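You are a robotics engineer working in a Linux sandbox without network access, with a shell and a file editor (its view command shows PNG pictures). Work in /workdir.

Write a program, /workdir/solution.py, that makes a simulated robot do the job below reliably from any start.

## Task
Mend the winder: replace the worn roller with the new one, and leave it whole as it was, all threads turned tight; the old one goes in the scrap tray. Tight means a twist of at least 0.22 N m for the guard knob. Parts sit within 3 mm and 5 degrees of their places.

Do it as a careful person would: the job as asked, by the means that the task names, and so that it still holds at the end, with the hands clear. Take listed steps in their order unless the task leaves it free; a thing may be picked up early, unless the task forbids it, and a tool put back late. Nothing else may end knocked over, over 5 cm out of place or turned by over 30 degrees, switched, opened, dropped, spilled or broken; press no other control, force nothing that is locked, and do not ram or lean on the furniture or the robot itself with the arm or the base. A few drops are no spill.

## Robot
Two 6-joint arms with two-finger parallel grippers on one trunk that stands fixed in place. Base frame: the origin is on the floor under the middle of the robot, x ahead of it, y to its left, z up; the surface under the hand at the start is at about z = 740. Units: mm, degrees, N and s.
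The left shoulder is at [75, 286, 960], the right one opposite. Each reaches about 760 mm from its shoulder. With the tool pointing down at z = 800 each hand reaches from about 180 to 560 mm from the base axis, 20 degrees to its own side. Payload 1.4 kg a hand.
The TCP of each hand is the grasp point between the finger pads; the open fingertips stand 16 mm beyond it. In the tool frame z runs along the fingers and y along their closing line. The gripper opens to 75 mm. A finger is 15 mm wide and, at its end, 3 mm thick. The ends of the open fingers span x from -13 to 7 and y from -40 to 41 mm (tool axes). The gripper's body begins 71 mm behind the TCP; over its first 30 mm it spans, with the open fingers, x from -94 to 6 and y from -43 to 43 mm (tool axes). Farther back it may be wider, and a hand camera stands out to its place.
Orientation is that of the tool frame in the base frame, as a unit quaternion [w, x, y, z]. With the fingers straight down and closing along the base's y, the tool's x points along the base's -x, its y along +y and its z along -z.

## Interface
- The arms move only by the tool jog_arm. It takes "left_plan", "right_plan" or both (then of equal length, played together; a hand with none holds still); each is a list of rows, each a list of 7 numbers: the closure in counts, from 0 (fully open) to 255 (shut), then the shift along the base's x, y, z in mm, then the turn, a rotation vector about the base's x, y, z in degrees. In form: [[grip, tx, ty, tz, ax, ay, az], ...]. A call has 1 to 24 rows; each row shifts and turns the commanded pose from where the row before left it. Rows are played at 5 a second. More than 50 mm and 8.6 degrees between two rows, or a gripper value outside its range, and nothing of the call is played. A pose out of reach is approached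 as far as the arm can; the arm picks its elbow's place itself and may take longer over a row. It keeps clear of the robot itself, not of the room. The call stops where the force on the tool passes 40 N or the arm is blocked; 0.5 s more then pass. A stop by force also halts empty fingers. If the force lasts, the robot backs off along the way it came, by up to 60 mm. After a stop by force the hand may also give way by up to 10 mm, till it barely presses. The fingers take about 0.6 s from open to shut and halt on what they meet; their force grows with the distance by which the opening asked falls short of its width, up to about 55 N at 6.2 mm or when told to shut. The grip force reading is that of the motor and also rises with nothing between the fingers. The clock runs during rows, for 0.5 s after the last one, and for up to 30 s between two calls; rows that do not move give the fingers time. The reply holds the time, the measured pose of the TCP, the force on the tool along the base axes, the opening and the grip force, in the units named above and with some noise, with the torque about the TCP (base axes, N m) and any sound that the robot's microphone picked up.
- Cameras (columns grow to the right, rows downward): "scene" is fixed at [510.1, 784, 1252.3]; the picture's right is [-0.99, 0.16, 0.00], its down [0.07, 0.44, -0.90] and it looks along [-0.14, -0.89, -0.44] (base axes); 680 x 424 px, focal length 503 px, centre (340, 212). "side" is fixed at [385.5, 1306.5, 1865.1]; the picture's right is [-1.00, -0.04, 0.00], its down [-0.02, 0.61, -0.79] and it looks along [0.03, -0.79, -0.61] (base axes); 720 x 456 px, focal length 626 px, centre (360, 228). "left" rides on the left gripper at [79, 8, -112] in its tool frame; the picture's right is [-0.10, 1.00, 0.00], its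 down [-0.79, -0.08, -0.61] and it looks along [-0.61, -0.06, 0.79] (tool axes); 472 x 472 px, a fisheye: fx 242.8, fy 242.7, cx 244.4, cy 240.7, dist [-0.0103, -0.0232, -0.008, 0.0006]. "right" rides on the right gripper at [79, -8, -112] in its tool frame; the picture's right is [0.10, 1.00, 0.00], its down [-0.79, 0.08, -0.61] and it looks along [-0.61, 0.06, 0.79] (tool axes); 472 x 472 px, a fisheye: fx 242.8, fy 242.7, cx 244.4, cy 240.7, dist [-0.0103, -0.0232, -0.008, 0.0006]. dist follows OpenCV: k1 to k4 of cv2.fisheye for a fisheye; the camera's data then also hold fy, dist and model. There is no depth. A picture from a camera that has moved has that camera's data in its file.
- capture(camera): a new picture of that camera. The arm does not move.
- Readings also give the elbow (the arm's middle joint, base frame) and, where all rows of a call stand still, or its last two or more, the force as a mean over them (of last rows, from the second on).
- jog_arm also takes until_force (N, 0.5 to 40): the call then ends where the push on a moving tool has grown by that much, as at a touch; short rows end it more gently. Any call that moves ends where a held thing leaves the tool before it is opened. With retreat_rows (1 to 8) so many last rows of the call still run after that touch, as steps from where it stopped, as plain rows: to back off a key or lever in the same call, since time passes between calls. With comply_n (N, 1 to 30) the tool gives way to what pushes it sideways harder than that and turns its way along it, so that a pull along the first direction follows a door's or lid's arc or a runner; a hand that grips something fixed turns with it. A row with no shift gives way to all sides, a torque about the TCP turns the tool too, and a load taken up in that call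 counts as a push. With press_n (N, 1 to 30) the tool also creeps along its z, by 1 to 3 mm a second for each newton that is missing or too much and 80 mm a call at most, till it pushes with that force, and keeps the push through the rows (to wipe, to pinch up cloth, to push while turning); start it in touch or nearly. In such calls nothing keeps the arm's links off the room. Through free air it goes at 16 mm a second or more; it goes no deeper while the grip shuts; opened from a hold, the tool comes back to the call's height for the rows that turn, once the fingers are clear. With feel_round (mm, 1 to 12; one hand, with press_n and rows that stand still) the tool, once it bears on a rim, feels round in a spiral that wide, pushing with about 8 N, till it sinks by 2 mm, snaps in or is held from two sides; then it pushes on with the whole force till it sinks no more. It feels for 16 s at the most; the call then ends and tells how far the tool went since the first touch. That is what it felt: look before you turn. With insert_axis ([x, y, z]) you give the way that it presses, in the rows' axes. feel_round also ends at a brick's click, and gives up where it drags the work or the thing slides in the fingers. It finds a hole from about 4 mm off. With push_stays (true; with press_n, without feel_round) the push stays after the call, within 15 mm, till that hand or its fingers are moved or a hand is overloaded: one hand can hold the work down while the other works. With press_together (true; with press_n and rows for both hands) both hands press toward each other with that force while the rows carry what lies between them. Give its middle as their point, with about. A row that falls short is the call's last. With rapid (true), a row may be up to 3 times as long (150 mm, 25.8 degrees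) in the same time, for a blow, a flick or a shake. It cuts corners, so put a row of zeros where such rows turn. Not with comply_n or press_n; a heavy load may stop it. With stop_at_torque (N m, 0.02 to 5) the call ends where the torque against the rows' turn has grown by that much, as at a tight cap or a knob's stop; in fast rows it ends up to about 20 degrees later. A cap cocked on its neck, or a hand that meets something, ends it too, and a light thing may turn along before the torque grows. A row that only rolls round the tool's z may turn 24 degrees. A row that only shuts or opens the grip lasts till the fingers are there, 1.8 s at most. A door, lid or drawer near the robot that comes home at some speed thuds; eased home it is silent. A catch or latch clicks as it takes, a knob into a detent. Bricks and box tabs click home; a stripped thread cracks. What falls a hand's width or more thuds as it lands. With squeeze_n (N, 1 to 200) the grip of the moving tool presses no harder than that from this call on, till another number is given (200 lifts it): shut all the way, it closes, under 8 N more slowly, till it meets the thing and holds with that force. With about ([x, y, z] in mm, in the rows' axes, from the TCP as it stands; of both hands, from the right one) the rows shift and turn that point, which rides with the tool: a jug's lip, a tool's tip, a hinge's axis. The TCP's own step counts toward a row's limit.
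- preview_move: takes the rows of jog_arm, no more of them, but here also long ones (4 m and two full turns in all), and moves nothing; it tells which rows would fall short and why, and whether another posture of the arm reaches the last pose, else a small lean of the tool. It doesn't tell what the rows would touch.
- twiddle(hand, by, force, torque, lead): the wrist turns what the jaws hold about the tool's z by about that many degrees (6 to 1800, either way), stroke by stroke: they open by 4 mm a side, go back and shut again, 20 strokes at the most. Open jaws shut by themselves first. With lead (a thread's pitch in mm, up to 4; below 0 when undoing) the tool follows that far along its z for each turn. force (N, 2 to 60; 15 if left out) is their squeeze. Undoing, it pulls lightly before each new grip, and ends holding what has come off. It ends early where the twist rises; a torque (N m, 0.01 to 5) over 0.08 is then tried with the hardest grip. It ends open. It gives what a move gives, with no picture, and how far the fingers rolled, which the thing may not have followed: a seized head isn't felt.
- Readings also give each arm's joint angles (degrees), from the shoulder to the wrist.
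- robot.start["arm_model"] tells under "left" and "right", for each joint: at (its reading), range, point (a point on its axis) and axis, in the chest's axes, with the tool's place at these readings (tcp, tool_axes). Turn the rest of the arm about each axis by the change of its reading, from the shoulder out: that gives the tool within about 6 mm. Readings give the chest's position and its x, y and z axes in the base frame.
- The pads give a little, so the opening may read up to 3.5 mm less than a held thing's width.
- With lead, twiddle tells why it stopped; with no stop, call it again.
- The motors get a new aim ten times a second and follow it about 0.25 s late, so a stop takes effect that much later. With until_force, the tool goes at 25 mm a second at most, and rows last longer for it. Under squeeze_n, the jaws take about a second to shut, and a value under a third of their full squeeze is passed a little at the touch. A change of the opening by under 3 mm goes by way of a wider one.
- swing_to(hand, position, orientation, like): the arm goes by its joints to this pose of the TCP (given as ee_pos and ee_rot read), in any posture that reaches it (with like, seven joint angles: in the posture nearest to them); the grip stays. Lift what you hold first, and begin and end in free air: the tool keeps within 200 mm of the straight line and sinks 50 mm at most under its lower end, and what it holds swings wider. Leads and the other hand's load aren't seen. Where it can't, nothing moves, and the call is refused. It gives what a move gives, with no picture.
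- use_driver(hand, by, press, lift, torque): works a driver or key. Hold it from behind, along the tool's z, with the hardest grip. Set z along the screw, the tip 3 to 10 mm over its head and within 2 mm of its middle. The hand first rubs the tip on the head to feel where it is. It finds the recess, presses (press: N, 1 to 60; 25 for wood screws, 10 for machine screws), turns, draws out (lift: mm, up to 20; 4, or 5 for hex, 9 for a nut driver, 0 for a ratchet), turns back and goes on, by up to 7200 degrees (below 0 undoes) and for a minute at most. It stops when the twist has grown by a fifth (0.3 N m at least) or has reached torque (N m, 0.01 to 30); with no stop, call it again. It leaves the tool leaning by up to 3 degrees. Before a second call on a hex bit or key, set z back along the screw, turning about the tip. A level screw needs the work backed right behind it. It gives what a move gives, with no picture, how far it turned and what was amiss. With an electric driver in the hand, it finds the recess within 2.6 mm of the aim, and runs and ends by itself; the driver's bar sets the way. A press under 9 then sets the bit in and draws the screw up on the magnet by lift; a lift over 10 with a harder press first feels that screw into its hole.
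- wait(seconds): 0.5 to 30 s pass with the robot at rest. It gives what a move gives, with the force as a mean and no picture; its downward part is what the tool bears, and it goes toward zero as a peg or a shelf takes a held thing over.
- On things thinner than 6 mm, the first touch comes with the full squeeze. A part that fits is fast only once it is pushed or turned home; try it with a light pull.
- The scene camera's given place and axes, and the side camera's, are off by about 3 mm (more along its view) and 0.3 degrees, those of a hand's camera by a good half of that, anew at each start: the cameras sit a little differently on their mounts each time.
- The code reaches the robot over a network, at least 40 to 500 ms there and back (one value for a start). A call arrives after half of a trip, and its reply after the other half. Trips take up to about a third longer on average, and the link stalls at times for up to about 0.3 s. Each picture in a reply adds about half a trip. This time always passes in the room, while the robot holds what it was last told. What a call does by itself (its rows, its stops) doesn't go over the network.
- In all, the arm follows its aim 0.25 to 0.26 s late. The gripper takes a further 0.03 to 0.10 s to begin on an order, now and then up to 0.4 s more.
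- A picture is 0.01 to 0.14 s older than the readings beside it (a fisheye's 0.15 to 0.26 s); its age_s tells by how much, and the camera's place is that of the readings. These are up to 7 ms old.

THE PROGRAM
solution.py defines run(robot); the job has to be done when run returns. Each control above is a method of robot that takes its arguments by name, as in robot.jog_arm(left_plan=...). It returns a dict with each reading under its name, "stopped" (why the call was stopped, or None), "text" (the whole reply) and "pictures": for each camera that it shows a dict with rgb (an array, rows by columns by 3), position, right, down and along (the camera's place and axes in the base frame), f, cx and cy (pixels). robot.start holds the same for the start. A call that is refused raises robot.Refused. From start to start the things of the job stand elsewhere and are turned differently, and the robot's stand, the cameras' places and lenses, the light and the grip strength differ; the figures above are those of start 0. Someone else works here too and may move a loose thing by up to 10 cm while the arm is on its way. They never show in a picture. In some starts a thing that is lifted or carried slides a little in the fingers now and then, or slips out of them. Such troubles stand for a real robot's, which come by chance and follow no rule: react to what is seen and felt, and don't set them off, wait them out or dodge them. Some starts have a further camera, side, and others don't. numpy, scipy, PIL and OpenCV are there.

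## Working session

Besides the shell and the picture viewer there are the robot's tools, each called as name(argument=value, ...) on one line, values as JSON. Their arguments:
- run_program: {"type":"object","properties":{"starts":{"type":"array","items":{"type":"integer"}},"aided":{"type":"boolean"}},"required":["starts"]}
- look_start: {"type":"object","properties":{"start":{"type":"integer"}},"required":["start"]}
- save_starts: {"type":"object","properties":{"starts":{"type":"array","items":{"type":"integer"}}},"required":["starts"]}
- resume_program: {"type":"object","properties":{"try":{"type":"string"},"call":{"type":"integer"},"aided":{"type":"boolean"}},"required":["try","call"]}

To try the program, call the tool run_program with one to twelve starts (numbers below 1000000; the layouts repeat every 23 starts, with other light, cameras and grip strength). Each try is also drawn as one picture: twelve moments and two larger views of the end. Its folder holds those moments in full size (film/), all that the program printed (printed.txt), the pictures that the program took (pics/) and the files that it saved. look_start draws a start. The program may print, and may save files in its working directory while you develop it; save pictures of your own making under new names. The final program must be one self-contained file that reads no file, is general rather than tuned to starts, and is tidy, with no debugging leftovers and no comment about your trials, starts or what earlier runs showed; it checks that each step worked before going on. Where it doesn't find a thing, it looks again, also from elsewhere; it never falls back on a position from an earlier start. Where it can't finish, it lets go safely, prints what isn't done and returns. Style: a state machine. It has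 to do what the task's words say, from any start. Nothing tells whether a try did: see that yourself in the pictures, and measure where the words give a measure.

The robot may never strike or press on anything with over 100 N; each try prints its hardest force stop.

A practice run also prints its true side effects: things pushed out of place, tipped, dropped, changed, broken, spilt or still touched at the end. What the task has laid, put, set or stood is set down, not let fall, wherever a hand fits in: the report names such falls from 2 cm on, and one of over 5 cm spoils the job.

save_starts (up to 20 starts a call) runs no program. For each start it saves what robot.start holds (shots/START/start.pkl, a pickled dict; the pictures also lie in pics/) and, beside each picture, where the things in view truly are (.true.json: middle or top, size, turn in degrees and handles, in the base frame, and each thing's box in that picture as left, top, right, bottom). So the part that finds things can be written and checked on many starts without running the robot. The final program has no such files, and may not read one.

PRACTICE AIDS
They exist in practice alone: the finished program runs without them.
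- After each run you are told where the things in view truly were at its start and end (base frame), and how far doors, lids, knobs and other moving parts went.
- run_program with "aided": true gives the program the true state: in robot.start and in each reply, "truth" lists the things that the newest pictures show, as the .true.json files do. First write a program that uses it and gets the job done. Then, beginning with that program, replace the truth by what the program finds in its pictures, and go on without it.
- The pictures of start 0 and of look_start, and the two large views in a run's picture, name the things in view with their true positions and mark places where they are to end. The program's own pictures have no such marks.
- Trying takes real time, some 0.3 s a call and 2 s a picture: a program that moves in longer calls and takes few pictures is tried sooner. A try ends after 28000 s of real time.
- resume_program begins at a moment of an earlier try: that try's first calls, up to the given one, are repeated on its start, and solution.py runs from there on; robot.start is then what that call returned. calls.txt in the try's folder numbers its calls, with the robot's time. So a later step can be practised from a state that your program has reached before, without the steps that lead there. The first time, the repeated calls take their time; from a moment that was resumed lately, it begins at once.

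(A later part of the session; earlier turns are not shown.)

```bash
cd /workdir && cat src/a_head.py src/d_arm.py
```

```text
"""Mend the coil winder: swap the worn feed roller for the new one.

All places are in the winder's frame: the origin lies on the table midway between the two
roller pins, x points away from the robot, y towards the wire spool, z up. Units: mm, degrees.
"""
import copy
import functools
import itertools

import cv2
import numpy as np
from scipy.spatial.transform import Rotation

UP = np.array([0.0, 0.0, 1.0])
TABLE_HEIGHT = 740.0

# The winder's dimensions: boxes are (low corner, high corner).
TABLE_BOX = ((-1000, -1000, -50), (1000, 1000, 0))
PLATE_BOX = ((-70, -210, 0), (70, 190, 4))
BLOCK_BOX = ((-60, -100, 4), (60, 100, 40))
MANDREL_BOX = ((-67, -150, 50), (30, -140, 60))
UNDER_MANDREL = ((-67, -150, 0), (30, -140, 50))
FITTINGS = (
    MANDREL_BOX,
    ((29, -166, 4), (56, -124, 71)),     # the mandrel's post
    ((-10, -65, 40), (10, -45, 93)),     # the knob's post and stud
    ((-27, -5, 40), (-18, 5, 87)),       # the roller's pin
    ((0, -22, 40), (45, 22, 67)),        # the idler
    ((12, -10, 40), (33, 10, 87)),       # its collar and pin
    ((-7, 48, 40), (7, 86, 63)),         # the wire guide
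    ((-29, 105, 4), (29, 187, 88)),      # the spool
)
WORK_AREA = ((-190, -620, 0), (190, 450, 130))
PIN_TOP, STUD_TOP = 87.0, 93.0
THREAD_PITCH = 1.25


class Trouble(Exception):
    """A step that cannot be finished."""


# ---------------------------------------------------------------- geometry

def vec(*values):
    return np.array(values, float)


def norm(v):
    return float(np.linalg.norm(v))


def turn(rotvec):
    """The rotation matrix of a rotation vector in degrees."""
    return Rotation.from_rotvec(np.radians(rotvec)).as_matrix()


def rotvec(matrix):
    return Rotation.from_matrix(matrix).as_rotvec(degrees=True)


def nearest_rotation(matrix):
    u, _, v = np.linalg.svd(matrix)
    return u @ v


class Pose:
    """A rigid placement: position p and axes R."""

    def __init__(self, p, R=None):
        self.p = np.array(p, float)
        self.R = np.eye(3) if R is None else R

    def __mul__(self, other):
        return Pose(self.at(other.p), self.R @ other.R)

    def at(self, points):
        return np.asarray(points, float) @ self.R.T + self.p

    def inverse(self):
        return Pose(-self.R.T @ self.p, self.R.T)

    def shifted(self, shift):
        return Pose(self.p + shift, self.R)

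    def nudged(self, step):
        """Shifted by step[:3] and turned about its own origin by step[3:]."""
        return Pose(self.p + step[:3], turn(step[3:6]) @ self.R)

    def to(self, other):
        """The step that nudges this pose onto the other."""
        return np.r_[other.p - self.p, rotvec(other.R @ self.R.T)]


def pointing_down(position, yaw=0.0, lean=0.0):
    """The tool with its fingers down, turned by yaw, its tips swung away from its camera by lean."""
    return Pose(position, turn([0, 0, yaw]) @ turn([0, -lean, 0]) @ np.diag([-1.0, 1.0, -1.0]))


def standing(position, yaw=0.0):
    return Pose(position, turn([0, 0, yaw]))


def tilt_of(pose):
    return float(np.degrees(np.arccos(np.clip(pose.R[2, 2], -1, 1))))


def yaw_of(pose):
    return float(np.degrees(np.arctan2(-pose.R[0, 1], pose.R[1, 1])))


def cheapest(options, surcharge):
    """The least cost and its option, of (cost, option) pairs; the surcharge is reckoned only where it can matter."""
    best = (np.inf, None)
    for cost, option in sorted(options, key=lambda pair: pair[0]):
        if cost >= best[0]:
            break
        cost += surcharge(option)
        if cost < best[0]:
            best = (cost, option)
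    return best


def clearance(points, boxes):
    """The least distance from any of the points to any of the boxes; below 0 inside one."""
    boxes = np.array(boxes, float)
    beyond = np.maximum(boxes[:, 0] - points[:, None], points[:, None] - boxes[:, 1])
    return float((np.linalg.norm(np.maximum(beyond, 0), axis=2) + np.minimum(beyond.max(axis=2), 0)).min())


# ---------------------------------------------------------------- the arms

JOINTS = [0, 1, 3, 4, 5, 6]
EASY_POSTURE = vec(20, 35, 80, 55, 90, 0)
FULL_OPENING = 75.0
SHOULDER = np.eye(6)[1]
ELBOW, LEAST_BEND = 2, 35.0                              # a straighter arm strays far from its readings
STAND_BOX = vec((-500, -600, -900), (168, 600, -105))    # from the chest
STIFFNESS = vec(1.4, 1.4, 1.4, 0.4, 0.4, 0.15)           # N m per degree
LAG = vec(0.58, 0.25, 0.6, 1.0, 0.9, 0.9)                # degrees by which friction holds a joint back,
LAG_PER_LEVER = vec(0, 3.9, 2.0, 0, 0, 0)                # and how that grows per metre of lever
LOCAL_DOUBT = vec(1.3, 1.3, 1.3, 0.35, 0.35, 0.2)


def grid_points(xs, ys, zs):
    return np.stack(np.meshgrid(xs, ys, zs), axis=-1).reshape(-1, 3).astype(float)


def finger_points(opening, side):
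    """Points on one wedge-shaped finger, in the tool frame."""
    back, out, depth = grid_points(np.linspace(0, 1, 6), (0, 1), np.arange(0, 73, 9)).T
    thickness = np.interp(depth, (0, 36, 72), (3, 13, 34)) * (1 - 0.5 * back)
    return np.c_[5 - back * (18 + 1.1 * depth), side * (opening / 2 + out * thickness), 16 - depth]


def finger_outline(opening):
    """The fingers' inner and outer edges as the hand's camera sees them: points, tangents, outward directions."""
    rows = []
    for side in (-1, 1):
        rows += [((-5.8 - 0.7 * depth, side * opening / 2, 16 - depth), (0.7, 0, 1), (0, -side, 0))
                 for depth in range(6, 40)]
        rows += [((5, side * (opening / 2 + 3.8 + 0.19 * depth), 16 - depth), (0, -0.19 * side, 1), (0, side, 0))
                 for depth in range(4, 26)]
    return [vec(*column) for column in zip(*rows)]


def fit_mount(view, mount, opening):
    """The hand camera's pose in the tool frame, shifted till its picture shows the fingers where they are."""
    def misfit_at(step, reach):
        edges = find_edges(view.placed(mount.shifted(step)), finger_outline(opening),
                           is_black, lambda colours: ~is_black(colours), reach)
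        return lambda trial: distances(view.placed(mount.shifted(trial)), *edges)

    step, _, agreeing = fit_edges(misfit_at, (8, 4, 2, 2), 9 * np.eye(3))
    print("   mount", step, agreeing)
    return mount.shifted(step) if agreeing >= 70 else mount


def palm_points(opening):
    return grid_points(np.linspace(-94, 4, 11), np.linspace(-1, 1, 13) * (opening / 2 + 30), (-58, -85))


@functools.cache
def body_points(opening):
    wrist = grid_points((-80, -45, -10), (-35, 0, 35), (-115, -150, -190))
    stalk = grid_points((10, 25, 40), (-12, 12), (-106,))
    camera = grid_points((62, 79, 96), (-24, 0, 24), (-96, -128))
    return np.vstack([palm_points(opening), wrist, stalk, camera])


@functools.cache
def hand_points(opening):
    return np.vstack([finger_points(opening, -1), finger_points(opening, 1), body_points(opening)])


OPEN_HAND = hand_points(60)


def eased(count):
    """Fractions of a way that start and end slowly."""
    even = np.arange(1, count + 1) / count
    return 0.2 * even + 0.8 * even ** 2 * (3 - 2 * even)


class Chain:
    """The kinematics of one arm, in the base frame."""

    def __init__(self, model, chest):
        self.zero = np.array(model["at"], float)[JOINTS]
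        self.limits = np.array(model["range"], float)[JOINTS]
        self.points = np.array(model["point"], float)[JOINTS] + chest
        axes = np.array(model["axis"], float)[JOINTS]
        self.axes = axes / np.linalg.norm(axes, axis=1, keepdims=True)
        self.tool = Pose(model["tcp"] + chest, nearest_rotation(np.array(model["tool_axes"], float).T))

    def forward(self, q):
        """The tool's pose at the joint angles q, and its Jacobian per degree."""
        link, axes, points = Pose(np.zeros(3)), [], []
        for R, axis, point in zip(turn(self.axes * (q - self.zero)[:, None]), self.axes, self.points):
            axes.append(link.R @ axis)
            points.append(link.at(point))
            link = link * Pose(point - R @ point, R)
        tool = link * self.tool
        return tool, np.vstack([np.radians(np.cross(axes, tool.p - np.array(points))).T, np.array(axes).T])

    def pose(self, q):
        return self.forward(q)[0]

    def levers(self, q):
        """How far the tool rises with each joint, in metres per radian."""
        return np.degrees(self.forward(q)[1][2]) / 1000

    def solve(self, pose, q):
        """The joint angles near q that give this pose, or None."""
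        for _ in range(25):
            tool, jacobian = self.forward(q)
            error = tool.to(pose)
            if abs(error).max() < 0.005:
                return q
            step = np.linalg.solve(jacobian.T @ jacobian + 1e-3 * np.eye(6), jacobian.T @ error)
            q = q + step * min(1.0, 25 / abs(step).max())
        return None

    def margin(self, q):
        return float(np.minimum(q - self.limits[:, 0], self.limits[:, 1] - q).min())


class Arm:
    """One arm: where it truly is in the winder's frame, and moves that allow for its joints' friction."""

    def __init__(self, robot, hand):
        start = robot.start
        self.robot, self.hand = robot, hand
        chest = np.array(start["chest position"], float)
        self.chain, self.stand = Chain(start["arm_model"][hand], chest), STAND_BOX + chest
        view, tool = View(start["pictures"][hand]), Pose(start[hand + "_ee_pos"], self.chain.tool.R)
        self.mount = fit_mount(view, tool.inverse() * view.told, start[hand + "_finger_gap"])
        self.lag, self.sag = LAG, np.zeros(6)
        self.grip, self.side = 0, 1 if hand == "left" else -1
        self.part = self.held = None
        self._take(start)
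        self.rest()
        self.last_seen = self.aim
        self.refer_to(Pose(TABLE_HEIGHT * UP))

    def _take(self, reply):
        hand = self.hand
        self.reply = reply
        self.q = np.array(reply[hand + "_joint angles"], float)[JOINTS]
        tool, jacobian = self.chain.forward(self.q)
        reach = jacobian[:3]
        self.q += reach.T @ np.linalg.solve(reach @ reach.T + 4 * np.eye(3), reply[hand + "_ee_pos"] - tool.p)
        self.gap = reply[hand + "_finger_gap"]
        self.twist = reply[hand + "_moment"][2]
        return reply

    # -- readings and truth

    def refer_to(self, winder):
        """Take the winder to stand about here in the base frame, and forget what pictures have shown."""
        self.winder = winder
        self.errors = np.zeros(16)
        self.doubt = np.diag(np.r_[1, 1, 1, 4, 2, 2, 40, 40, 8, 4, LOCAL_DOUBT] ** 2)

    def base(self, errors=None):
        """The arm's base frame as seen from the winder."""
        errors = self.errors if errors is None else errors
        return standing(errors[6:9], errors[9]) * self.winder.inverse()

    def _true_pose(self, q, errors):
        """Errors: the joints' offsets (6), the base's shift and turn (4), and a local rest (6)."""
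        return (self.base(errors) * self.chain.pose(q + errors[:6])).nudged(errors[10:])

    def pose_at(self, q):
        return self._true_pose(q, self.errors)

    @property
    def pose(self):
        return self.pose_at(self.q)

    def joints_for(self, pose, near=EASY_POSTURE):
        """The joint readings at which the tool truly is at this pose, or None."""
        target = self.base().inverse() * pose.nudged(-self.errors[10:])
        q = self.chain.solve(target, near + self.errors[:6])
        return None if q is None else q - self.errors[:6]

    def margin_at(self, pose):
        """How many degrees the arm has to spare at this pose, to its limits and its stand; below 0 out of reach."""
        q = self.joints_for(pose)
        if q is None:
            return -90.0
        return min(self.chain.margin(q) - 8, (q[ELBOW] - LEAST_BEND) / 3, self.room_to_stand(q) / 2 - 5)

    def room_to_stand(self, q):
        return clearance(self.chain.pose(q).at(OPEN_HAND), [self.stand])

    def within_reach(self, pose):
        """The pose, swung outwards or towards an easy attitude as far as the arm needs to get there; or None."""
        outwards = pose.p - self.base().at(self.chain.points[0])
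        axis, easier = np.cross(outwards, UP) / norm(outwards[:2]), pose.to(pointing_down(pose.p))[3:]
        turns = [axis * angle for angle in range(0, 50, 4)] + [easier * part for part in (0.1, 0.2, 0.3)]
        turned = (Pose(pose.p, turn(angles) @ pose.R) for angles in turns)
        return next((pose for pose in turned if self.margin_at(pose) >= 0), None)

    def near(self, pose):
        reached = self.within_reach(pose)
        if reached is None:
            raise Trouble(f"the {self.hand} arm cannot reach {pose.p.round()}")
        return reached

    def capture(self):
        """A new picture, with the hand itself blacked out."""
        view = View(self.robot.capture(camera=self.hand)["pictures"][self.hand])
        view.pose = self.mount
        for side in (-1, 1):
            finger = finger_points(self.gap, side)
            view.black_out(finger[finger[:, 2] > -21])
            view.black_out(finger[finger[:, 2] < -19])
        view.black_out(np.vstack([palm_points(self.gap), grid_points((-10,), (-45, 45), (-200,))]))
        return view

    def locate(self, view):
        """Correct the readings by the plate's edges in a new picture. Returns how many edge points agree."""
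        here = self.chain.pose(self.q)
        moved = self.last_seen.to(here)
        kept = 0.95 * np.exp(-norm(moved[:3]) / 200 - norm(moved[3:]) / 90)
        fading = np.r_[np.ones(10), np.full(6, kept)]
        self.last_seen = here
        self.errors = self.errors * fading
        self.doubt = self.doubt * np.outer(fading, fading)
        self.doubt[10:, 10:] += np.diag(LOCAL_DOUBT ** 2 * (1 - kept ** 2))
        pose = self.pose
        effect = np.stack([pose.to(self._true_pose(self.q, self.errors + 0.01 * e)) for e in np.eye(16)], axis=1) / 0.01
        before = effect @ self.doubt @ effect.T

        def misfit_at(step, reach):
            edges = plate_edges(view.placed(pose.nudged(step) * self.mount), reach)
            return lambda trial: distances(view.placed(pose.nudged(trial) * self.mount), *edges)

        reaches = (22, 14, 8, 4, 2, 2) if np.trace(before[:3, :3]) > 40 else (8, 4, 2, 2)
        step, after, agreeing = fit_edges(misfit_at, reaches, before)
        if agreeing >= 30:
            gain = self.doubt @ effect.T @ np.linalg.inv(before)
            self.errors = self.errors + gain @ step
            self.errors[10:] += self.pose.to(pose.nudged(step))
            self.doubt = self.doubt - gain @ (before - after) @ gain.T
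        view.pose = self.pose * self.mount
        return agreeing

    def look(self):
        view = self.capture()
        self.locate(view)
        return view

    # -- moves

    def play(self, path, **options):
        """Command a list of joint angles, one a row, allowing for the weight in the hand."""
        offset = self.sag + (self.part.weight if self.part else 0) * self.chain.levers(path[-1]) / STIFFNESS
        poses = [self.chain.pose(q + offset) for q in path]
        longest = 3 if options.get("rapid") else 1
        while poses:
            rows = []
            while poses and len(rows) < 24:
                step = self.aim.to(poses[0])
                size = max(norm(step[:3]) / 48, norm(step[3:]) / 8.4) / longest
                if size > 1:
                    step /= np.ceil(size)
                else:
                    poses.pop(0)
                step = np.r_[step[:3].round(1), step[3:].round(2)]    # as the robot takes it
                rows.append([self.grip, *step])
                self.aim = self.aim.nudged(step)
            fault = self._jog(rows, **options)
            if fault:
                raise Trouble(f"the {self.hand} arm was stopped: {fault}")

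    def _jog(self, rows, **options):
        """Play the rows. Returns why they fell short, or None."""
        reply = self._take(self.robot.jog_arm(**{self.hand + "_plan": rows}, **options))
        fault = reply["stopped"] or ("out of reach" if "out of reach" in reply["text"] else None)
        if fault:
            self.rest()
        return fault

    def rest(self):
        """Aim at where the arm is, after a call that has left the aim unknown."""
        reply = self.reply
        position, orientation = reply[self.hand + "_ee_pos"], reply[self.hand + "_ee_rot"]
        self.aim = Pose(position, Rotation.from_quat(np.roll(orientation, -1)).as_matrix())
        self._take(self.robot.swing_to(hand=self.hand, position=position, orientation=orientation,
                                       like=reply[self.hand + "_joint angles"]))

    def lag_at(self, q):
        return self.lag + LAG_PER_LEVER * abs(self.chain.levers(q))

    def follow(self, path, relax=True, free=False, **options):
        """Run through the joint angles, leading each joint by its friction.

        After a move through `free` air, learn from how far short the joints have stopped.
        """
        path = np.array([self.q] + list(path))
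        steps = np.diff(path, axis=0)
        ways = np.clip(steps / np.clip(0.1 * abs(steps).max(axis=0), 0.03, 0.1), -1, 1)
        leads = ways * [self.lag_at(q) for q in path[1:]]
        rows = [path[0] + 0.8 * leads[0], *(path[1:] + leads), path[-1] + leads[-1]]
        self.play(rows + [path[-1]] * relax, **options)
        if free:
            self._learn(path[-1], np.trunc(ways[-1]) * (ways[-1] * (path[-1] - path[0]) > 0.5))

    def _learn(self, wanted, ways):
        miss = np.clip(wanted - self.q, -0.6, 0.6) * abs(ways)
        self.lag = np.clip(self.lag + 0.2 * miss * ways, LAG - 0.5, LAG + 0.5)
        self.sag = np.clip(self.sag + 0.15 * miss, -1, 1)

    def through(self, poses, **options):
        path = [self.q]
        margin, bend = min(3, self.chain.margin(self.q) - 1), min(LEAST_BEND - 9, self.q[ELBOW] - 1)
        for pose in poses:
            path.append(self.joints_for(pose, path[-1]))
            if path[-1] is None or self.chain.margin(path[-1]) < margin or path[-1][ELBOW] < bend:
                raise Trouble(f"the {self.hand} arm cannot reach {poses[-1].p.round()}")
        self.follow(path[1:], **options)

    def line(self, pose, speed=60.0, **options):
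        """Go straight to the pose."""
        start = self.pose
        step = start.to(pose)
        count = int(np.ceil(1.4 * max(norm(step[:3]) * 5 / speed, norm(step[3:]) / 7.5))) + 1
        self.through([start.nudged(step * part) for part in eased(count)], **options)

    def swing(self, q):
        """Go through free air to these joint angles."""
        before, step = self.q, self.pose.to(self.pose_at(q))
        count = int(np.ceil(1.4 * max(norm(step[:3]) / 30, abs(q - before).max() / 7.5))) + 1
        self.follow([before + (q - before) * part for part in eased(count)], free=True)

    def effects(self):
        """How the tool shifts and turns per degree of each joint."""
        jacobian, axes = self.chain.forward(self.q)[1], self.base().R
        return np.vstack([axes @ jacobian[:3], axes @ jacobian[3:]])

    def arc(self):
        """The tool's shift per millimetre of rise if only the shoulder moves."""
        shift = self.effects()[:3] @ SHOULDER
        return shift / shift[2]

    def dip(self, height):
        """Sink to this height by the shoulder alone, so that no other joint's friction leads the tool astray."""
        self._nudge(SHOULDER * min(0, height - self.pose.p[2]) / (self.effects()[2] @ SHOULDER))

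    def trim(self, pose, above=0.0, within=0.7, height=2.5, lean=1.2, tries=10):
        """Close in, with as few joints as will do, on the place `above` a pose from which a dip leads to it."""
        onto_arc = np.eye(6)
        onto_arc[:2, 2] = -self.arc()[:2]
        weight = onto_arc / vec(within, within, height, lean, lean, lean)[:, None]
        pose = pose.shifted(above * self.arc())
        for _ in range(tries):
            error = weight @ self.pose.to(pose)
            if max(norm(error[:2]), abs(error[2]), norm(error[3:])) < 1:
                return
            effects, scatter = weight @ self.effects(), 0.2 * self.lag_at(self.q)
            best = (np.inf, None)
            for choice in range(1, 64):
                used = np.array([choice >> j & 1 for j in range(6)], bool)
                step = np.zeros(6)
                step[used] = np.linalg.lstsq(effects[:, used], error, rcond=None)[0]
                cost = np.sum((error - effects @ step) ** 2) + np.sum((effects * scatter * used) ** 2)
                if cost < best[0]:
                    best = (cost, step)
            goal = self.q + best[1]
            self._nudge(best[1])
            self._learn(goal, np.sign(best[1]))

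    def _nudge(self, step):
        start, lead = self.q, self.lag_at(self.q) * np.sign(step)
        self.play([start + 0.7 * lead, *(start + lead + part * step for part in (0.33, 0.67, 1, 1)), start + step])

    def _work_fingers(self, grip, **options):
        self.grip = grip
        self._jog([[grip, 0, 0, 0, 0, 0, 0]] * 2, **options)

    def open(self, opening):
        self.part = self.held = None
        self._work_fingers(int(np.clip(round(255 * (1 - opening / FULL_OPENING)), 0, 255)))

    def shut(self, squeeze):
        self._work_fingers(255, squeeze_n=squeeze)
```

```bash
cd /workdir && cat src/b_view.py src/c_winder.py; cat build.sh sum.sh dsum.sh tmp/ed.py tmp/empty.py
```

```text
# ---------------------------------------------------------------- pictures

class View:
    """One picture with its camera. `told` is the camera's pose as read, `pose` the best estimate."""

    def __init__(self, picture):
        axes = np.array([picture["right"], picture["down"], picture["along"]], float).T
        self.told = self.pose = Pose(picture["position"], nearest_rotation(axes))
        self.focal = vec(picture["f"], picture.get("fy", picture["f"]))
        self.centre = vec(picture["cx"], picture["cy"])
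        self.dist = np.array(picture["dist"], float) if "dist" in picture else None
        self.rgb = np.array(picture["rgb"], np.float32, order="C")
        self.gain = self._balance()

    def _balance(self):
        """Channel gains that bring the beige table, which fills much of a picture, to one colour."""
        pixels = self.rgb[::3, ::3].reshape(-1, 3)
        r, g, b = pixels.T
        total = r + g + b + 1e-3
        beige = (total > 180) & (r < 245) & (abs(r - g) < 0.07 * total)
        beige &= (g - b > 0.035 * total) & (g - b < 0.17 * total)
        if beige.sum() < 200:
            return np.ones(3, np.float32)
        return (vec(160, 150, 118) / np.median(pixels[beige], axis=0)).astype(np.float32)

    def placed(self, pose):
        view = copy.copy(self)
        view.pose = pose
        return view

    def black_out(self, points):
        """Hide whatever lies within the outline of these points."""
        hull = cv2.convexHull(self.pixels(points).round().astype(np.int32))
        cv2.fillConvexPoly(self.rgb, hull, (0, 0, 0))
        cv2.polylines(self.rgb, [hull], True, (0, 0, 0), 5)

    def _stretch(self, angle):
        a2, k = angle * angle, self.dist
        return 1 + a2 * (k[0] + a2 * (k[1] + a2 * (k[2] + a2 * k[3])))

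    def pixels(self, points):
        c = (np.asarray(points, float) - self.pose.p) @ self.pose.R
        if self.dist is None:
            return self.centre + self.focal * c[..., :2] / np.maximum(c[..., 2:], 1e-3)
        radius = np.linalg.norm(c[..., :2], axis=-1, keepdims=True) + 1e-9
        angle = np.minimum(np.arctan2(radius, c[..., 2:]), 1.35)
        return self.centre + self.focal * c[..., :2] * angle * self._stretch(angle) / radius

    def rays(self, pixels):
        xy = (np.asarray(pixels, float) - self.centre) / self.focal
        radius = np.linalg.norm(xy, axis=-1, keepdims=True) + 1e-9
        angle = np.arctan(radius)
        if self.dist is not None:
            for _ in range(8):
                angle = np.minimum(radius / self._stretch(angle), 1.35)
        return np.concatenate([np.sin(angle) * xy / radius, np.cos(angle)], axis=-1) @ self.pose.R.T

    def on_level(self, pixels, z):
        rays = self.rays(pixels)
        return self.pose.p + rays * (z - self.pose.p[2]) / np.minimum(rays[..., 2:], -1e-3)

    def colours(self, pixels):
        """Balanced colours at a 2-D array of pixels; black outside the picture."""
        return cv2.remap(self.rgb, pixels.astype(np.float32), None, cv2.INTER_LINEAR) * self.gain

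    def plan(self, xs, ys, z):
        """The colours of the level z seen from above, rows along x and columns along y."""
        x, y = np.meshgrid(xs, ys, indexing="ij")
        return self.colours(self.pixels(np.stack([x, y, np.full(x.shape, float(z))], axis=-1)))


def shares(colours):
    total = colours.sum(axis=-1) + 1e-3
    return colours[..., 0] / total, colours[..., 1] / total, colours[..., 2] / total, total / 3


def is_green(colours):
    r, g, b, light = shares(colours)
    return (g - r > 0.09) & (g > b - 0.01) & (light > 12)


def is_yellow(colours):
    r, g, b, light = shares(colours)
    return (b < 0.21) & (g > 0.62 * r) & (g < r) & (light > 25)


def is_orange(colours):
    r, g, b, light = shares(colours)
    return (b < 0.2) & (g <= 0.65 * r) & (g - b > 0.3 * (r - g)) & (light > 25)


def is_red(colours):
    r, g, b, light = shares(colours)
    return (g < 0.65 * r) & (g - b < 0.25 * (r - g)) & (light > 15)


def is_brown(colours):
    r, g, b, light = shares(colours)
    return (light > 15) & (light < 85) & (r - g > 0.035) & (g > 0.6 * r) & (g - b < 0.085)


def is_pale(colours):
    r, g, b, light = shares(colours)
    return (light > 58) & (abs(g - r) < 0.035) & ((r + g) / 2 - b < 0.065)


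def is_black(colours):
    r, g, b, light = shares(colours)
    return (light < 75) & (abs(r - g) < 0.06)


def is_seen(colours):
    return colours.sum(axis=-1) > 30


def is_table(colours):
    r, g, b, light = shares(colours)
    return (light > 68) & (abs(g - r) < 0.06) & (g - b < 0.15)


def is_ground(colours):
    return is_green(colours) | is_table(colours) & ~is_pale(colours)


def find_edges(view, outline, inside, outside, reach):
    """Look across a projected outline for the step from an `inside` to an `outside` colour.

    The outline holds points, their tangents and their outward directions. Returns the points that
    have such a step within `reach` pixels, the steps' pixels, and the outline's normals there.
    """
    points, tangent, away = outline
    here = view.pixels(points)
    along = view.pixels(points + 0.5 * tangent) - here
    normal = along[:, ::-1] * (1, -1) / (np.linalg.norm(along, axis=1, keepdims=True) + 1e-9)
    normal *= np.where(((view.pixels(points + 0.5 * away) - here) * normal).sum(axis=1) < 0, -1, 1)[:, None]
    half, pitch = 10, 0.25
    offsets = np.arange(-reach - half * pitch, reach + half * pitch + 0.01, pitch)
    profile = view.colours(here[:, None] + normal[:, None] * offsets[:, None])
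    before, after = profile[:, :-2 * half], profile[:, 2 * half:]
    contrast = after - before
    contrast /= np.linalg.norm(contrast, axis=-1, keepdims=True) + 1e-3
    slope = ((profile[:, half + 2:-half + 2] - profile[:, half - 2:-half - 2]) * contrast).sum(axis=-1)
    slope *= inside(before) & outside(after)
    best, rows = slope.argmax(axis=1), np.arange(len(points))
    window = profile[rows[:, None], best[:, None] + np.arange(2 * half + 1)]
    level = (window * contrast[rows, best][:, None]).sum(axis=-1)
    rise = np.clip(np.diff(level, axis=1)[:, half - 6:half + 6], 0, None) ** 2
    middle = (rise * np.arange(-5.5, 6)).sum(axis=1) / (rise.sum(axis=1) + 1e-6)
    found = offsets[best + half] + middle * pitch
    good = slope[rows, best] > 6
    return points[good], (here + normal * found[:, None])[good], normal[good]


def hidden(eye, points, boxes, margin=0.0):
    """Which points have one of the boxes between them and the eye."""
    sight = eye - points + 1e-9
    blocked = np.zeros(len(points), bool)
    for low, high in boxes:
        t0, t1 = (vec(*low) - margin - points) / sight, (vec(*high) + margin - points) / sight
        enter, leave = np.minimum(t0, t1).max(axis=1), np.maximum(t0, t1).min(axis=1)
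        blocked |= (enter < leave) & (leave > 0) & (enter < 1)
    return blocked


def fit_edges(misfit_at, reaches, doubt, rough=0.35):
    """Find the step that lays a model's outline on a picture's edges.

    `misfit_at(step, reach)` looks for edges about the model moved by the step and returns a function
    that gives their distances in pixels for any step. `doubt` is the step's covariance beforehand.
    Returns the step, its covariance, and the number of edge points that agree with it.
    """
    size, prior = len(doubt), np.linalg.inv(doubt)
    step = np.zeros(size)
    for reach in reaches:
        misfit = misfit_at(step, reach)
        residual = misfit(step)
        if len(residual) < 8:
            return np.zeros(size), doubt, 0
        jacobian = np.stack([misfit(step + 0.01 * e) - residual for e in np.eye(size)], axis=1) / 0.01
        scale = max(rough, reach / 5)
        for _ in range(5):
            weight = 1 / (1 + (residual / scale) ** 2) / (2 * scale) ** 2
            information = jacobian.T @ (weight[:, None] * jacobian) + prior
            step = step - np.linalg.solve(information, jacobian.T @ (weight * residual) + prior @ step)
            residual = misfit(step)
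    return step, np.linalg.inv(information), int((abs(residual) < 2 * rough).sum())


def distances(view, points, pixels, normals):
    return ((view.pixels(points) - pixels) * normals).sum(axis=1)


# ---------------------------------------------------------------- shapes

class Wall:
    """An upright wall round a convex solid or a hole: points on its rim, and the ways that it faces."""

    def __init__(self, rim, away, foot, top):
        self.rim, self.away, self.foot, self.top = rim, away, foot, top
        self.middle = self.points().mean(axis=0)

    @classmethod
    def round(cls, radius, foot, top, centre=(0, 0), hole=False):
        angles = np.linspace(0, 2 * np.pi, int(24 + 2 * radius), endpoint=False)
        spokes = np.c_[np.cos(angles), np.sin(angles), 0 * angles]
        return cls(vec(*centre, 0) + radius * spokes, -spokes if hole else spokes, foot, top)

    @classmethod
    def box(cls, low, high, spacing=3.0):
        corners = vec([low[0], low[1], 0], [high[0], low[1], 0], [high[0], high[1], 0], [low[0], high[1], 0])
        rim, away = [], []
        for a, b in zip(corners, np.roll(corners, -1, axis=0)):
            along = (b - a) / norm(b - a)
            steps = np.arange(3, norm(b - a) - 2.9, spacing)
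            rim.append(a + np.outer(steps, along))
            away.append(np.tile(np.cross(along, UP), (len(steps), 1)))
        return cls(np.vstack(rim), np.vstack(away), low[2], high[2])

    def outline(self, eye):
        """The wall's silhouette from the eye: points, their tangents and their outward directions."""
        facing = ((eye - self.rim) * self.away).sum(axis=1) > 0
        upper, lower = facing != (eye[2] > self.top), facing != (eye[2] < self.foot)
        away = np.vstack([self.away[upper], self.away[lower]])
        points = np.vstack([self.rim[upper] + self.top * UP, self.rim[lower] + self.foot * UP])
        return points, np.cross(UP, away), away

    def points(self):
        return np.vstack([self.rim + self.foot * UP, self.rim + self.top * UP])


class Part:
    """A loose thing. The origin of its frame lies under the place where it is gripped, level with its foot.

    Its `body` has the part's colour and its `marks` have another; `holes` add to its outline.
    `tilts` are the angles by which it can be tipped over and still rest; `play` is how far it can rise on its seat.
    The fingers span its `width` when they close along its y, as they usually do, and its `thickness` along its x.
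    """

    def __init__(self, name, colour, body, marks=(), holes=(), tilts=(0,), seat=None, play=0.0,
                 width=0.0, thickness=None, grip_height=0.0, weight=0.0, rough=0.4):
        self.name, self.colour, self.body, self.marks, self.holes = name, colour, body, marks, holes
        self.tilts, self.is_round = tilts, len(tilts) > 1
        self.seat, self.play = None if seat is None else Pose(seat), play
        self.width, self.grip_height, self.weight, self.rough = width, grip_height, weight, rough
        self.points = np.vstack([wall.points()[::2] for wall in (*body, *marks)])
        self.middle, self.length = body[0].middle, self.points[:, 2].max()
        self.spans = (thickness or width, width, self.length - 0.8)

    def outline(self, eye):
        return [np.vstack(column) for column in zip(*(wall.outline(eye) for wall in (self.body[0], *self.holes)))]

    def box(self, place):
        points = place.at(self.points)
        return points.min(axis=0), points.max(axis=0)

    def boxes(self, place):
        """A box round each piece of the part."""
        pieces = (place.at(wall.points()) for wall in (*self.body, *self.marks))
        return [(points.min(axis=0), points.max(axis=0)) for points in pieces]

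    @functools.cache
    def rest(self, tilt):
        """The part's pose when it rests on the origin, tipped over by this angle."""
        axes = turn([0, tilt, 0])
        return Pose([-axes[0, 2] * self.middle[2], 0, -(self.points @ axes[2]).min()], axes)

    def stances(self, place):
        """Each way to face the part: a frame on the ground under it, and the part's tilt in that frame."""
        if not self.is_round:
            return [(place, 0)]
        tilt, heading = 5 * round(tilt_of(place) / 5), np.degrees(np.arctan2(place.R[1, 2], place.R[0, 2]))
        if tilt > 90 and 180 not in self.tilts:
            tilt, heading = 180 - tilt, heading + 180
        level, ways = 180 * (tilt > 90), []
        if abs(tilt - level) <= 25:
            ways += [(yaw, signed) for yaw in range(-120, 121, 10) for signed in {level, -level}]
        if abs(tilt - level) > 10:
            ways += [(heading, tilt), (heading + 180, -tilt)]
        if tilt > 45 and 180 not in self.tilts:
            ways += [(heading, tilt - 180), (heading + 180, 180 - tilt)]
        return [(standing(place.at(self.middle) - self.rest(signed).at(self.middle), yaw), signed)
                for yaw, signed in ways]

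    def attitudes(self):
        """Axes, some 25 degrees apart, in which the part may lie when it leans on something."""
        if self.is_round:
            return [turn([0, 0, heading]) @ turn([0, tilt, 0]) for tilt in np.arange(0, self.tilts[-1] + 1, 22.5)
                    for heading in np.arange(0, 360, 25 / max(np.sin(np.radians(tilt)), 0.01))]
        return [turn([x, y, 0]) @ turn([0, 0, yaw]) for x in (-25, 0, 25) for y in (-50, -25, 0, 25, 50)
                for yaw in range(0, 360, 20)]

    @functools.cache
    def hold(self, lean, tilt=0, higher=0, yaw=0):
        """The part's pose in the tool frame when it is gripped at this lean and yaw, so much higher than is best."""
        rest, axes = self.rest(tilt), pointing_down(UP, yaw, lean).R
        height = rest.at(self.middle)[2] if tilt else min(self.grip_height + higher, self.length - 1)
        height = max(height, 3 + ((PAD - FINGERTIP) @ axes[2]).max())
        along = rest.at(self.length / 2 * UP)[0] if yaw else 0
        return Pose(vec(along, 0, height) - axes @ PAD, axes).inverse() * rest

    def width_in(self, held):
        return self.spans[abs(held.R[1]).argmax()]


def lean_of(held):
    """The tool's lean at which a part that is held like this stands upright; 90 if it is held by its ends."""
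    return 90.0 if abs(held.R[1, 2]) > 0.7 else float(np.degrees(np.arctan2(-held.R[0, 2], -held.R[2, 2])))


PAD = vec(-2, 0, 8)                                # the middle of the pads, and their lower corners, in the tool frame
FINGERTIP = vec((5, 0, 16), (-13, 0, 16))
PLATE = Wall.box(*PLATE_BOX)
BLOCK = Wall.box((-58.4, -98.5, 4), (58.4, 98.5, 39), 2.0)    # less its rounded edges
TYRE, HUB = [Wall.round(22, 0, 24)], [Wall.round(11, 0, 0), Wall.round(11, 24, 24)]

KNOB = Part("guard knob", is_red, [Wall.round(16.3, 14, 26)], [Wall.round(9.5, 0, 14)], tilts=(0, 90, 180),
            seat=(0, -55, 85), play=8, width=32.6, grip_height=14, rough=0.9)
GUARD = Part("guard", is_yellow, [Wall.box((-38, -78, 0), (38, 22, 4)), Wall.box((-6, -18, 4), (6, 18, 24))],
             holes=[Wall.round(5.6, 1.5, 4, centre, hole=True) for centre in ((-22.5, -6), (0, -61))],
             seat=(0, 6, 81), width=35.5, thickness=11.7, grip_height=15, weight=2.0)
COLLAR = Part("collar", is_pale, [Wall.round(10, 0, 14)], tilts=(0, 90),
              seat=(-22.5, 0, 67), width=18.7, grip_height=11.5)
WORN_ROLLER = Part("worn roller", is_brown, TYRE, HUB, tilts=(0, 90),
                   seat=(-22.5, 0, 43), width=43.2, grip_height=15, rough=0.7)
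NEW_ROLLER = Part("new roller", is_orange, TYRE, HUB, [Wall.round(11, 24, 24, hole=True)], tilts=(0, 90),
                  seat=(-22.5, 0, 43), width=43.2, grip_height=13)
TRAY = Part("scrap tray", is_red, [Wall.box((-75, -55, 0), (75, 55, 28), 5.0)], rough=0.7)
TRAY_FLOOR = 4.0


# ---------------------------------------------------------------- finding things

def spot_winder(view):
    """The winder's rough pose in the base frame, from its green plate; None if it is not in view."""
    pitch = 5.0
    xs, ys = np.arange(0, 900, pitch), np.arange(-750, 750, pitch)
    colours = view.placed(view.told).plan(xs, ys, TABLE_HEIGHT + 15)
    evidence = (1.0 * is_green(colours) + 0.5 * is_yellow(colours) - 0.7 * is_table(colours)).astype(np.float32)
    grid = np.stack(np.meshgrid(*[np.arange(-250, 251, pitch)] * 2, indexing="ij"), axis=-1)
    best = (0.25, None)
    for yaw in range(-60, 61, 3):
        local = grid @ turn([0, 0, yaw])[:2, :2]
        beyond = np.maximum(PLATE_BOX[0][:2] - local, local - PLATE_BOX[1][:2]).max(axis=-1)
        shape = ((beyond < 0) - 0.6 * ((beyond > 0) & (beyond < 30))).astype(np.float32)
        score = cv2.filter2D(evidence, -1, shape / (beyond < 0).sum(), borderType=cv2.BORDER_CONSTANT)
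        i, j = np.unravel_index(score.argmax(), score.shape)
        if score[i, j] > best[0]:
            best = (score[i, j], standing([xs[i], ys[j], TABLE_HEIGHT], yaw))
    return best[1]


def plate_edges(view, reach):
    """The edges at which the green plate, and the block on it, stand out against the table."""
    eye = view.pose.p
    plate, block = PLATE.outline(eye), BLOCK.outline(eye)
    behind = view.on_level(view.pixels(block[0]), PLATE_BOX[1][2])[:, :2]
    over_table = np.maximum(PLATE_BOX[0][:2] - behind, behind - PLATE_BOX[1][:2]).max(axis=1) > 3
    outline = [np.vstack(column) for column in zip(plate, block)]
    in_sight = np.r_[~hidden(eye, plate[0], [BLOCK_BOX], 1.5), over_table] & ~hidden(eye, outline[0], FITTINGS, 1.5)
    return find_edges(view, [column[in_sight] for column in outline], is_green, is_table, reach)


def behind_block(view, points):
    return hidden(view.pose.p, np.atleast_2d(points), [BLOCK_BOX], 2.0)


def in_sight(view, points):
    return is_seen(view.colours(view.pixels(points)[None]))[0] & ~behind_block(view, points)


def fit_part(views, part, place, spread, reaches=(8, 4, 2, 2)):
    """Move a part's place, by about `spread` at most, onto its outline in these pictures.

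    Returns the better place, and the share of the outline in sight that agrees with it.
    """
    def seen_from(view, step):
        return view.placed(place.nudged(step).inverse() * view.pose)

    def outline_in(view, step):
        outline = part.outline(seen_from(view, step).pose.p)
        return outline, in_sight(view, place.nudged(step).at(outline[0]))

    def edges_in(view, step, reach):
        outline, shown = outline_in(view, step)
        shown |= not shown.any()
        return find_edges(seen_from(view, step), [column[shown] for column in outline], part.colour,
                          lambda colours: is_seen(colours) & ~part.colour(colours), reach)

    def misfit_at(step, reach):
        found = [(view, edges_in(view, step, reach)) for view in views]
        return lambda trial: np.concatenate([distances(seen_from(view, trial), *edges) for view, edges in found])

    step, _, agreeing = fit_edges(misfit_at, reaches, np.diag(np.square(spread) + 1e-4), part.rough)
    shown = np.concatenate([outline_in(view, step)[1] for view in views])
    return place.nudged(step), agreeing / max(shown.sum(), 0.5 * shown.size)


def fit_resting(views, part, place):
    """The part's place, slid over its ground onto its outline in these pictures."""
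    can_turn = not part.is_round or 45 < tilt_of(place) < 135
    return fit_part(views, part, place, vec(10, 10, 0, 0, 0, 10 * can_turn))


def likeness(view, part, place):
    """How well the picture shows the part at this place, from 0 to 1."""
    pixels = view.pixels(place.at(part.points))
    border = 0.1 * np.ptp(pixels, axis=0) + 2
    low, high = pixels.min(axis=0) - border, pixels.max(axis=0) + border
    pitch = (high - low).max() / 48
    grid = np.stack(np.meshgrid(*[np.arange(a, b, pitch) for a, b in zip(low, high)]), axis=-1)
    abreast = view.pose.p + norm(place.at(part.middle) - view.pose.p) * view.rays(grid.reshape(-1, 2))
    colours = view.colours(grid) * ~behind_block(view, abreast).reshape(*grid.shape[:2], 1)
    drawn = np.zeros(colours.shape[:2], np.uint8)
    for wall in sorted((*part.body, *part.marks), key=lambda wall: -norm(place.at(wall.middle) - view.pose.p)):
        corners = ((view.pixels(place.at(wall.points())) - low) * 16 / pitch).astype(np.int32)
        cv2.fillConvexPoly(drawn, cv2.convexHull(corners), 1 if wall in part.body else 2, shift=4)
    coloured, seen = part.colour(colours), is_seen(colours)
    marked = seen & ~coloured & ~is_ground(colours)
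    agreeing = ((drawn == 1) & coloured).sum() + ((drawn == 2) & marked).sum()
    return agreeing / max((((drawn > 0) | coloured) & seen).sum(), 0.75 * (drawn > 0).sum(), 1)


def rating(view, part, place, share):
    return 0.65 * likeness(view, part, place) + 0.35 * share


def is_on_seat(view, part):
    seat, wall = part.seat.shifted(part.play / 2 * UP), part.body[0]
    place, share = fit_part([view], part, seat, vec(2, 2, 1 + part.play / 2, 0, 0, 0))
    top = view.colours(view.pixels(place.at(wall.rim - 2 * wall.away + wall.top * UP))[None])
    coloured = part.colour(top).sum() / max(is_seen(top).sum(), 1)
    return rating(view, part, place, share) + coloured > 1.24 and norm(place.p - seat.p) < 5 + part.play / 2


def ground_under(point, grounds):
    """The height of the highest of these boxes under a point."""
    return max(high[2] for low, high in grounds if low[0] < point[0] < high[0] and low[1] < point[1] < high[1])


def patches(view, part):
    """The pixels round each patch of the part's colour that could be a thing of its own."""
    mask = part.colour(cv2.GaussianBlur(view.rgb, (3, 3), 0) * view.gain).astype(np.uint8)
    mask = cv2.morphologyEx(mask, cv2.MORPH_OPEN, np.ones((3, 3)))
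    contours, _ = cv2.findContours(mask, cv2.RETR_EXTERNAL, cv2.CHAIN_APPROX_NONE)
    for contour in contours:
        if cv2.contourArea(contour) > 40:
            pixels = contour[:, 0].astype(float)
            around = view.colours(1.5 * pixels[None] - 0.5 * pixels.mean(axis=0))
            if (is_ground(around) | is_red(around) | is_yellow(around)).mean() > 0.3:
                yield pixels


def guess_places(view, part, grounds):
    """The places on these grounds at which the part would make one of the picture's patches of its colour."""
    size = np.sort(np.ptp(part.points, axis=0))
    for pixels in patches(view, part):
        for level in {high[2] for _, high in grounds}:
            points = view.on_level(pixels, level + part.middle[2])
            centre, sides, angle = cv2.minAreaRect(points[:, :2].astype(np.float32))
            middle = vec(*centre, level + part.middle[2])[None]
            if not (0.55 * size[2] < max(sides) < 1.2 * size[2] + 45 and min(sides) > 0.35 * size[1]):
                continue
            if clearance(middle, [WORK_AREA]) > 0 or ground_under(centre, grounds) != level:
                continue
            if hidden(view.pose.p, middle + 6 * UP, (BLOCK_BOX,) + FITTINGS)[0]:
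                continue
            for tilt in part.tilts:
                rest = part.rest(tilt)
                spot = view.on_level(view.pixels(middle[0]), level + rest.at(part.middle)[2])
                yaws = angle + np.arange(0, 360, 90) if not part.is_round else range(0, 360, 20) if tilt == 90 else [0]
                for yaw in yaws:
                    place = standing([0, 0, level], yaw) * rest
                    yield place.shifted(spot - place.at(part.middle))


def spot_part(view, part, grounds, expected=None):
    """Where the part rests in this picture, or None."""
    guesses = sorted(guess_places(view, part, grounds), key=lambda place: -likeness(view, part, place))
    tries = [guess for tilt in part.tilts for guess in [g for g in guesses if abs(tilt_of(g) - tilt) < 45][:4]]
    best = (0.55, None)
    for guess in tries + [expected] * (expected is not None):
        place, share = fit_resting([view], part, guess)
        score = rating(view, part, place, share)
        if expected is not None:
            moved = expected.to(place)
            score += 0.06 * (norm(moved[:3]) < 8 and norm(moved[3:]) < 25) - 0.001 * max(0, norm(moved[:3]) - 150)
        if score > best[0]:
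            best = (score, place)
    return best[1]


def crossings(views, part):
    """The points at which patches of the part's colour in two of the pictures could be one thing."""
    sights = [(view.pose.p, view.rays(pixels.mean(axis=0))) for view in views for pixels in patches(view, part)]
    points = []
    for (eye, ray), (other_eye, other_ray) in itertools.combinations(sights, 2):
        lengths = np.linalg.lstsq(np.c_[ray, -other_ray], other_eye - eye, rcond=None)[0]
        ends = vec(eye + lengths[0] * ray, other_eye + lengths[1] * other_ray)
        point = ends.mean(axis=0)
        if norm(ends[0] - ends[1]) < 10 and clearance(ends, [WORK_AREA]) < 0 < clearance(ends, (BLOCK_BOX,) + FITTINGS):
            points += [point] * all(norm(point - other) > 5 for other in points)
    return points


def place_from(views, part, grounds):
    """Where the part is in pictures from several sides, whatever it may lean on; or None."""
    def showing(place):
        shown = [view for view in views if in_sight(view, place.at(part.points)).mean() > 0.6]
        return shown * (len(shown) > 1)

    def likely(places, count):
        return sorted(places, key=lambda place: -sum(likeness(view, part, place) for view in views))[:count]

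    def score(place):
        return np.mean([rating(view, part, *fit_part([view], part, place, np.ones(6), (3, 2)))
                        for view in showing(place)] or [0])

    level = [fit_resting(views, part, place)[0]
             for view in views for place in likely(guess_places(view, part, grounds), 3)]
    leaning = likely((Pose(point - axes @ part.middle, axes)
                      for point in crossings(views, part) for axes in part.attitudes()), 8)
    leaning = [fit_part(views, part, place, np.full(6, 12), (10, 8, 6, 4, 4, 3))[0] for place in leaning]
    scored = [(score(place) + 0.04, place) for place in level] + [(score(place), place) for place in leaning]
    print("   placed", [(round(s, 2), p.at(part.middle).round(), round(tilt_of(p))) for s, p in (max(scored[:len(level)] or [(0, Pose(UP))], key=lambda x: x[0]), max(scored[len(level):] or [(0, Pose(UP))], key=lambda x: x[0]))])
    return max([(0.5, None)] + scored, key=lambda pair: pair[0])[1]


#!/bin/bash
cd /workdir; cat src/[a-x]_*.py tmp/dev.py $1 > solution.py
#!/bin/bash
# one line a state change or mishap, for the runs with this number
cd /workdir; for d in runs/$1_*; do echo "== $d $(grep -c '^STATE' $d/printed.txt) states: $(grep -E '^END' $d/printed.txt)"; grep -vE '^(  |STATE|END|---|$)' $d/printed.txt | cut -c1-${2:-260}; done
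#!/bin/bash
for d in runs/$1_*; do echo "== $d $(grep -h '^END' $d/printed.txt)"; grep -E "^   DROP|^   placed|^[a-z_]+: |^TRACE|^   grasp.*tilt [1-9]|^Not done|^   STOP" $d/printed.txt | grep -v "stopped: DROP\|STOP.*DROP" | sed 's/np.float64//g; s/array//g; s/  */ /g' | cut -c1-170 | uniq | head -${2:-14}; done
def sub(f,a,b):
    f='/workdir/src/'+f
    s=open(f).read(); assert s.count(a)==1,(f,a,s.count(a)); open(f,'w').write(s.replace(a,b))
```

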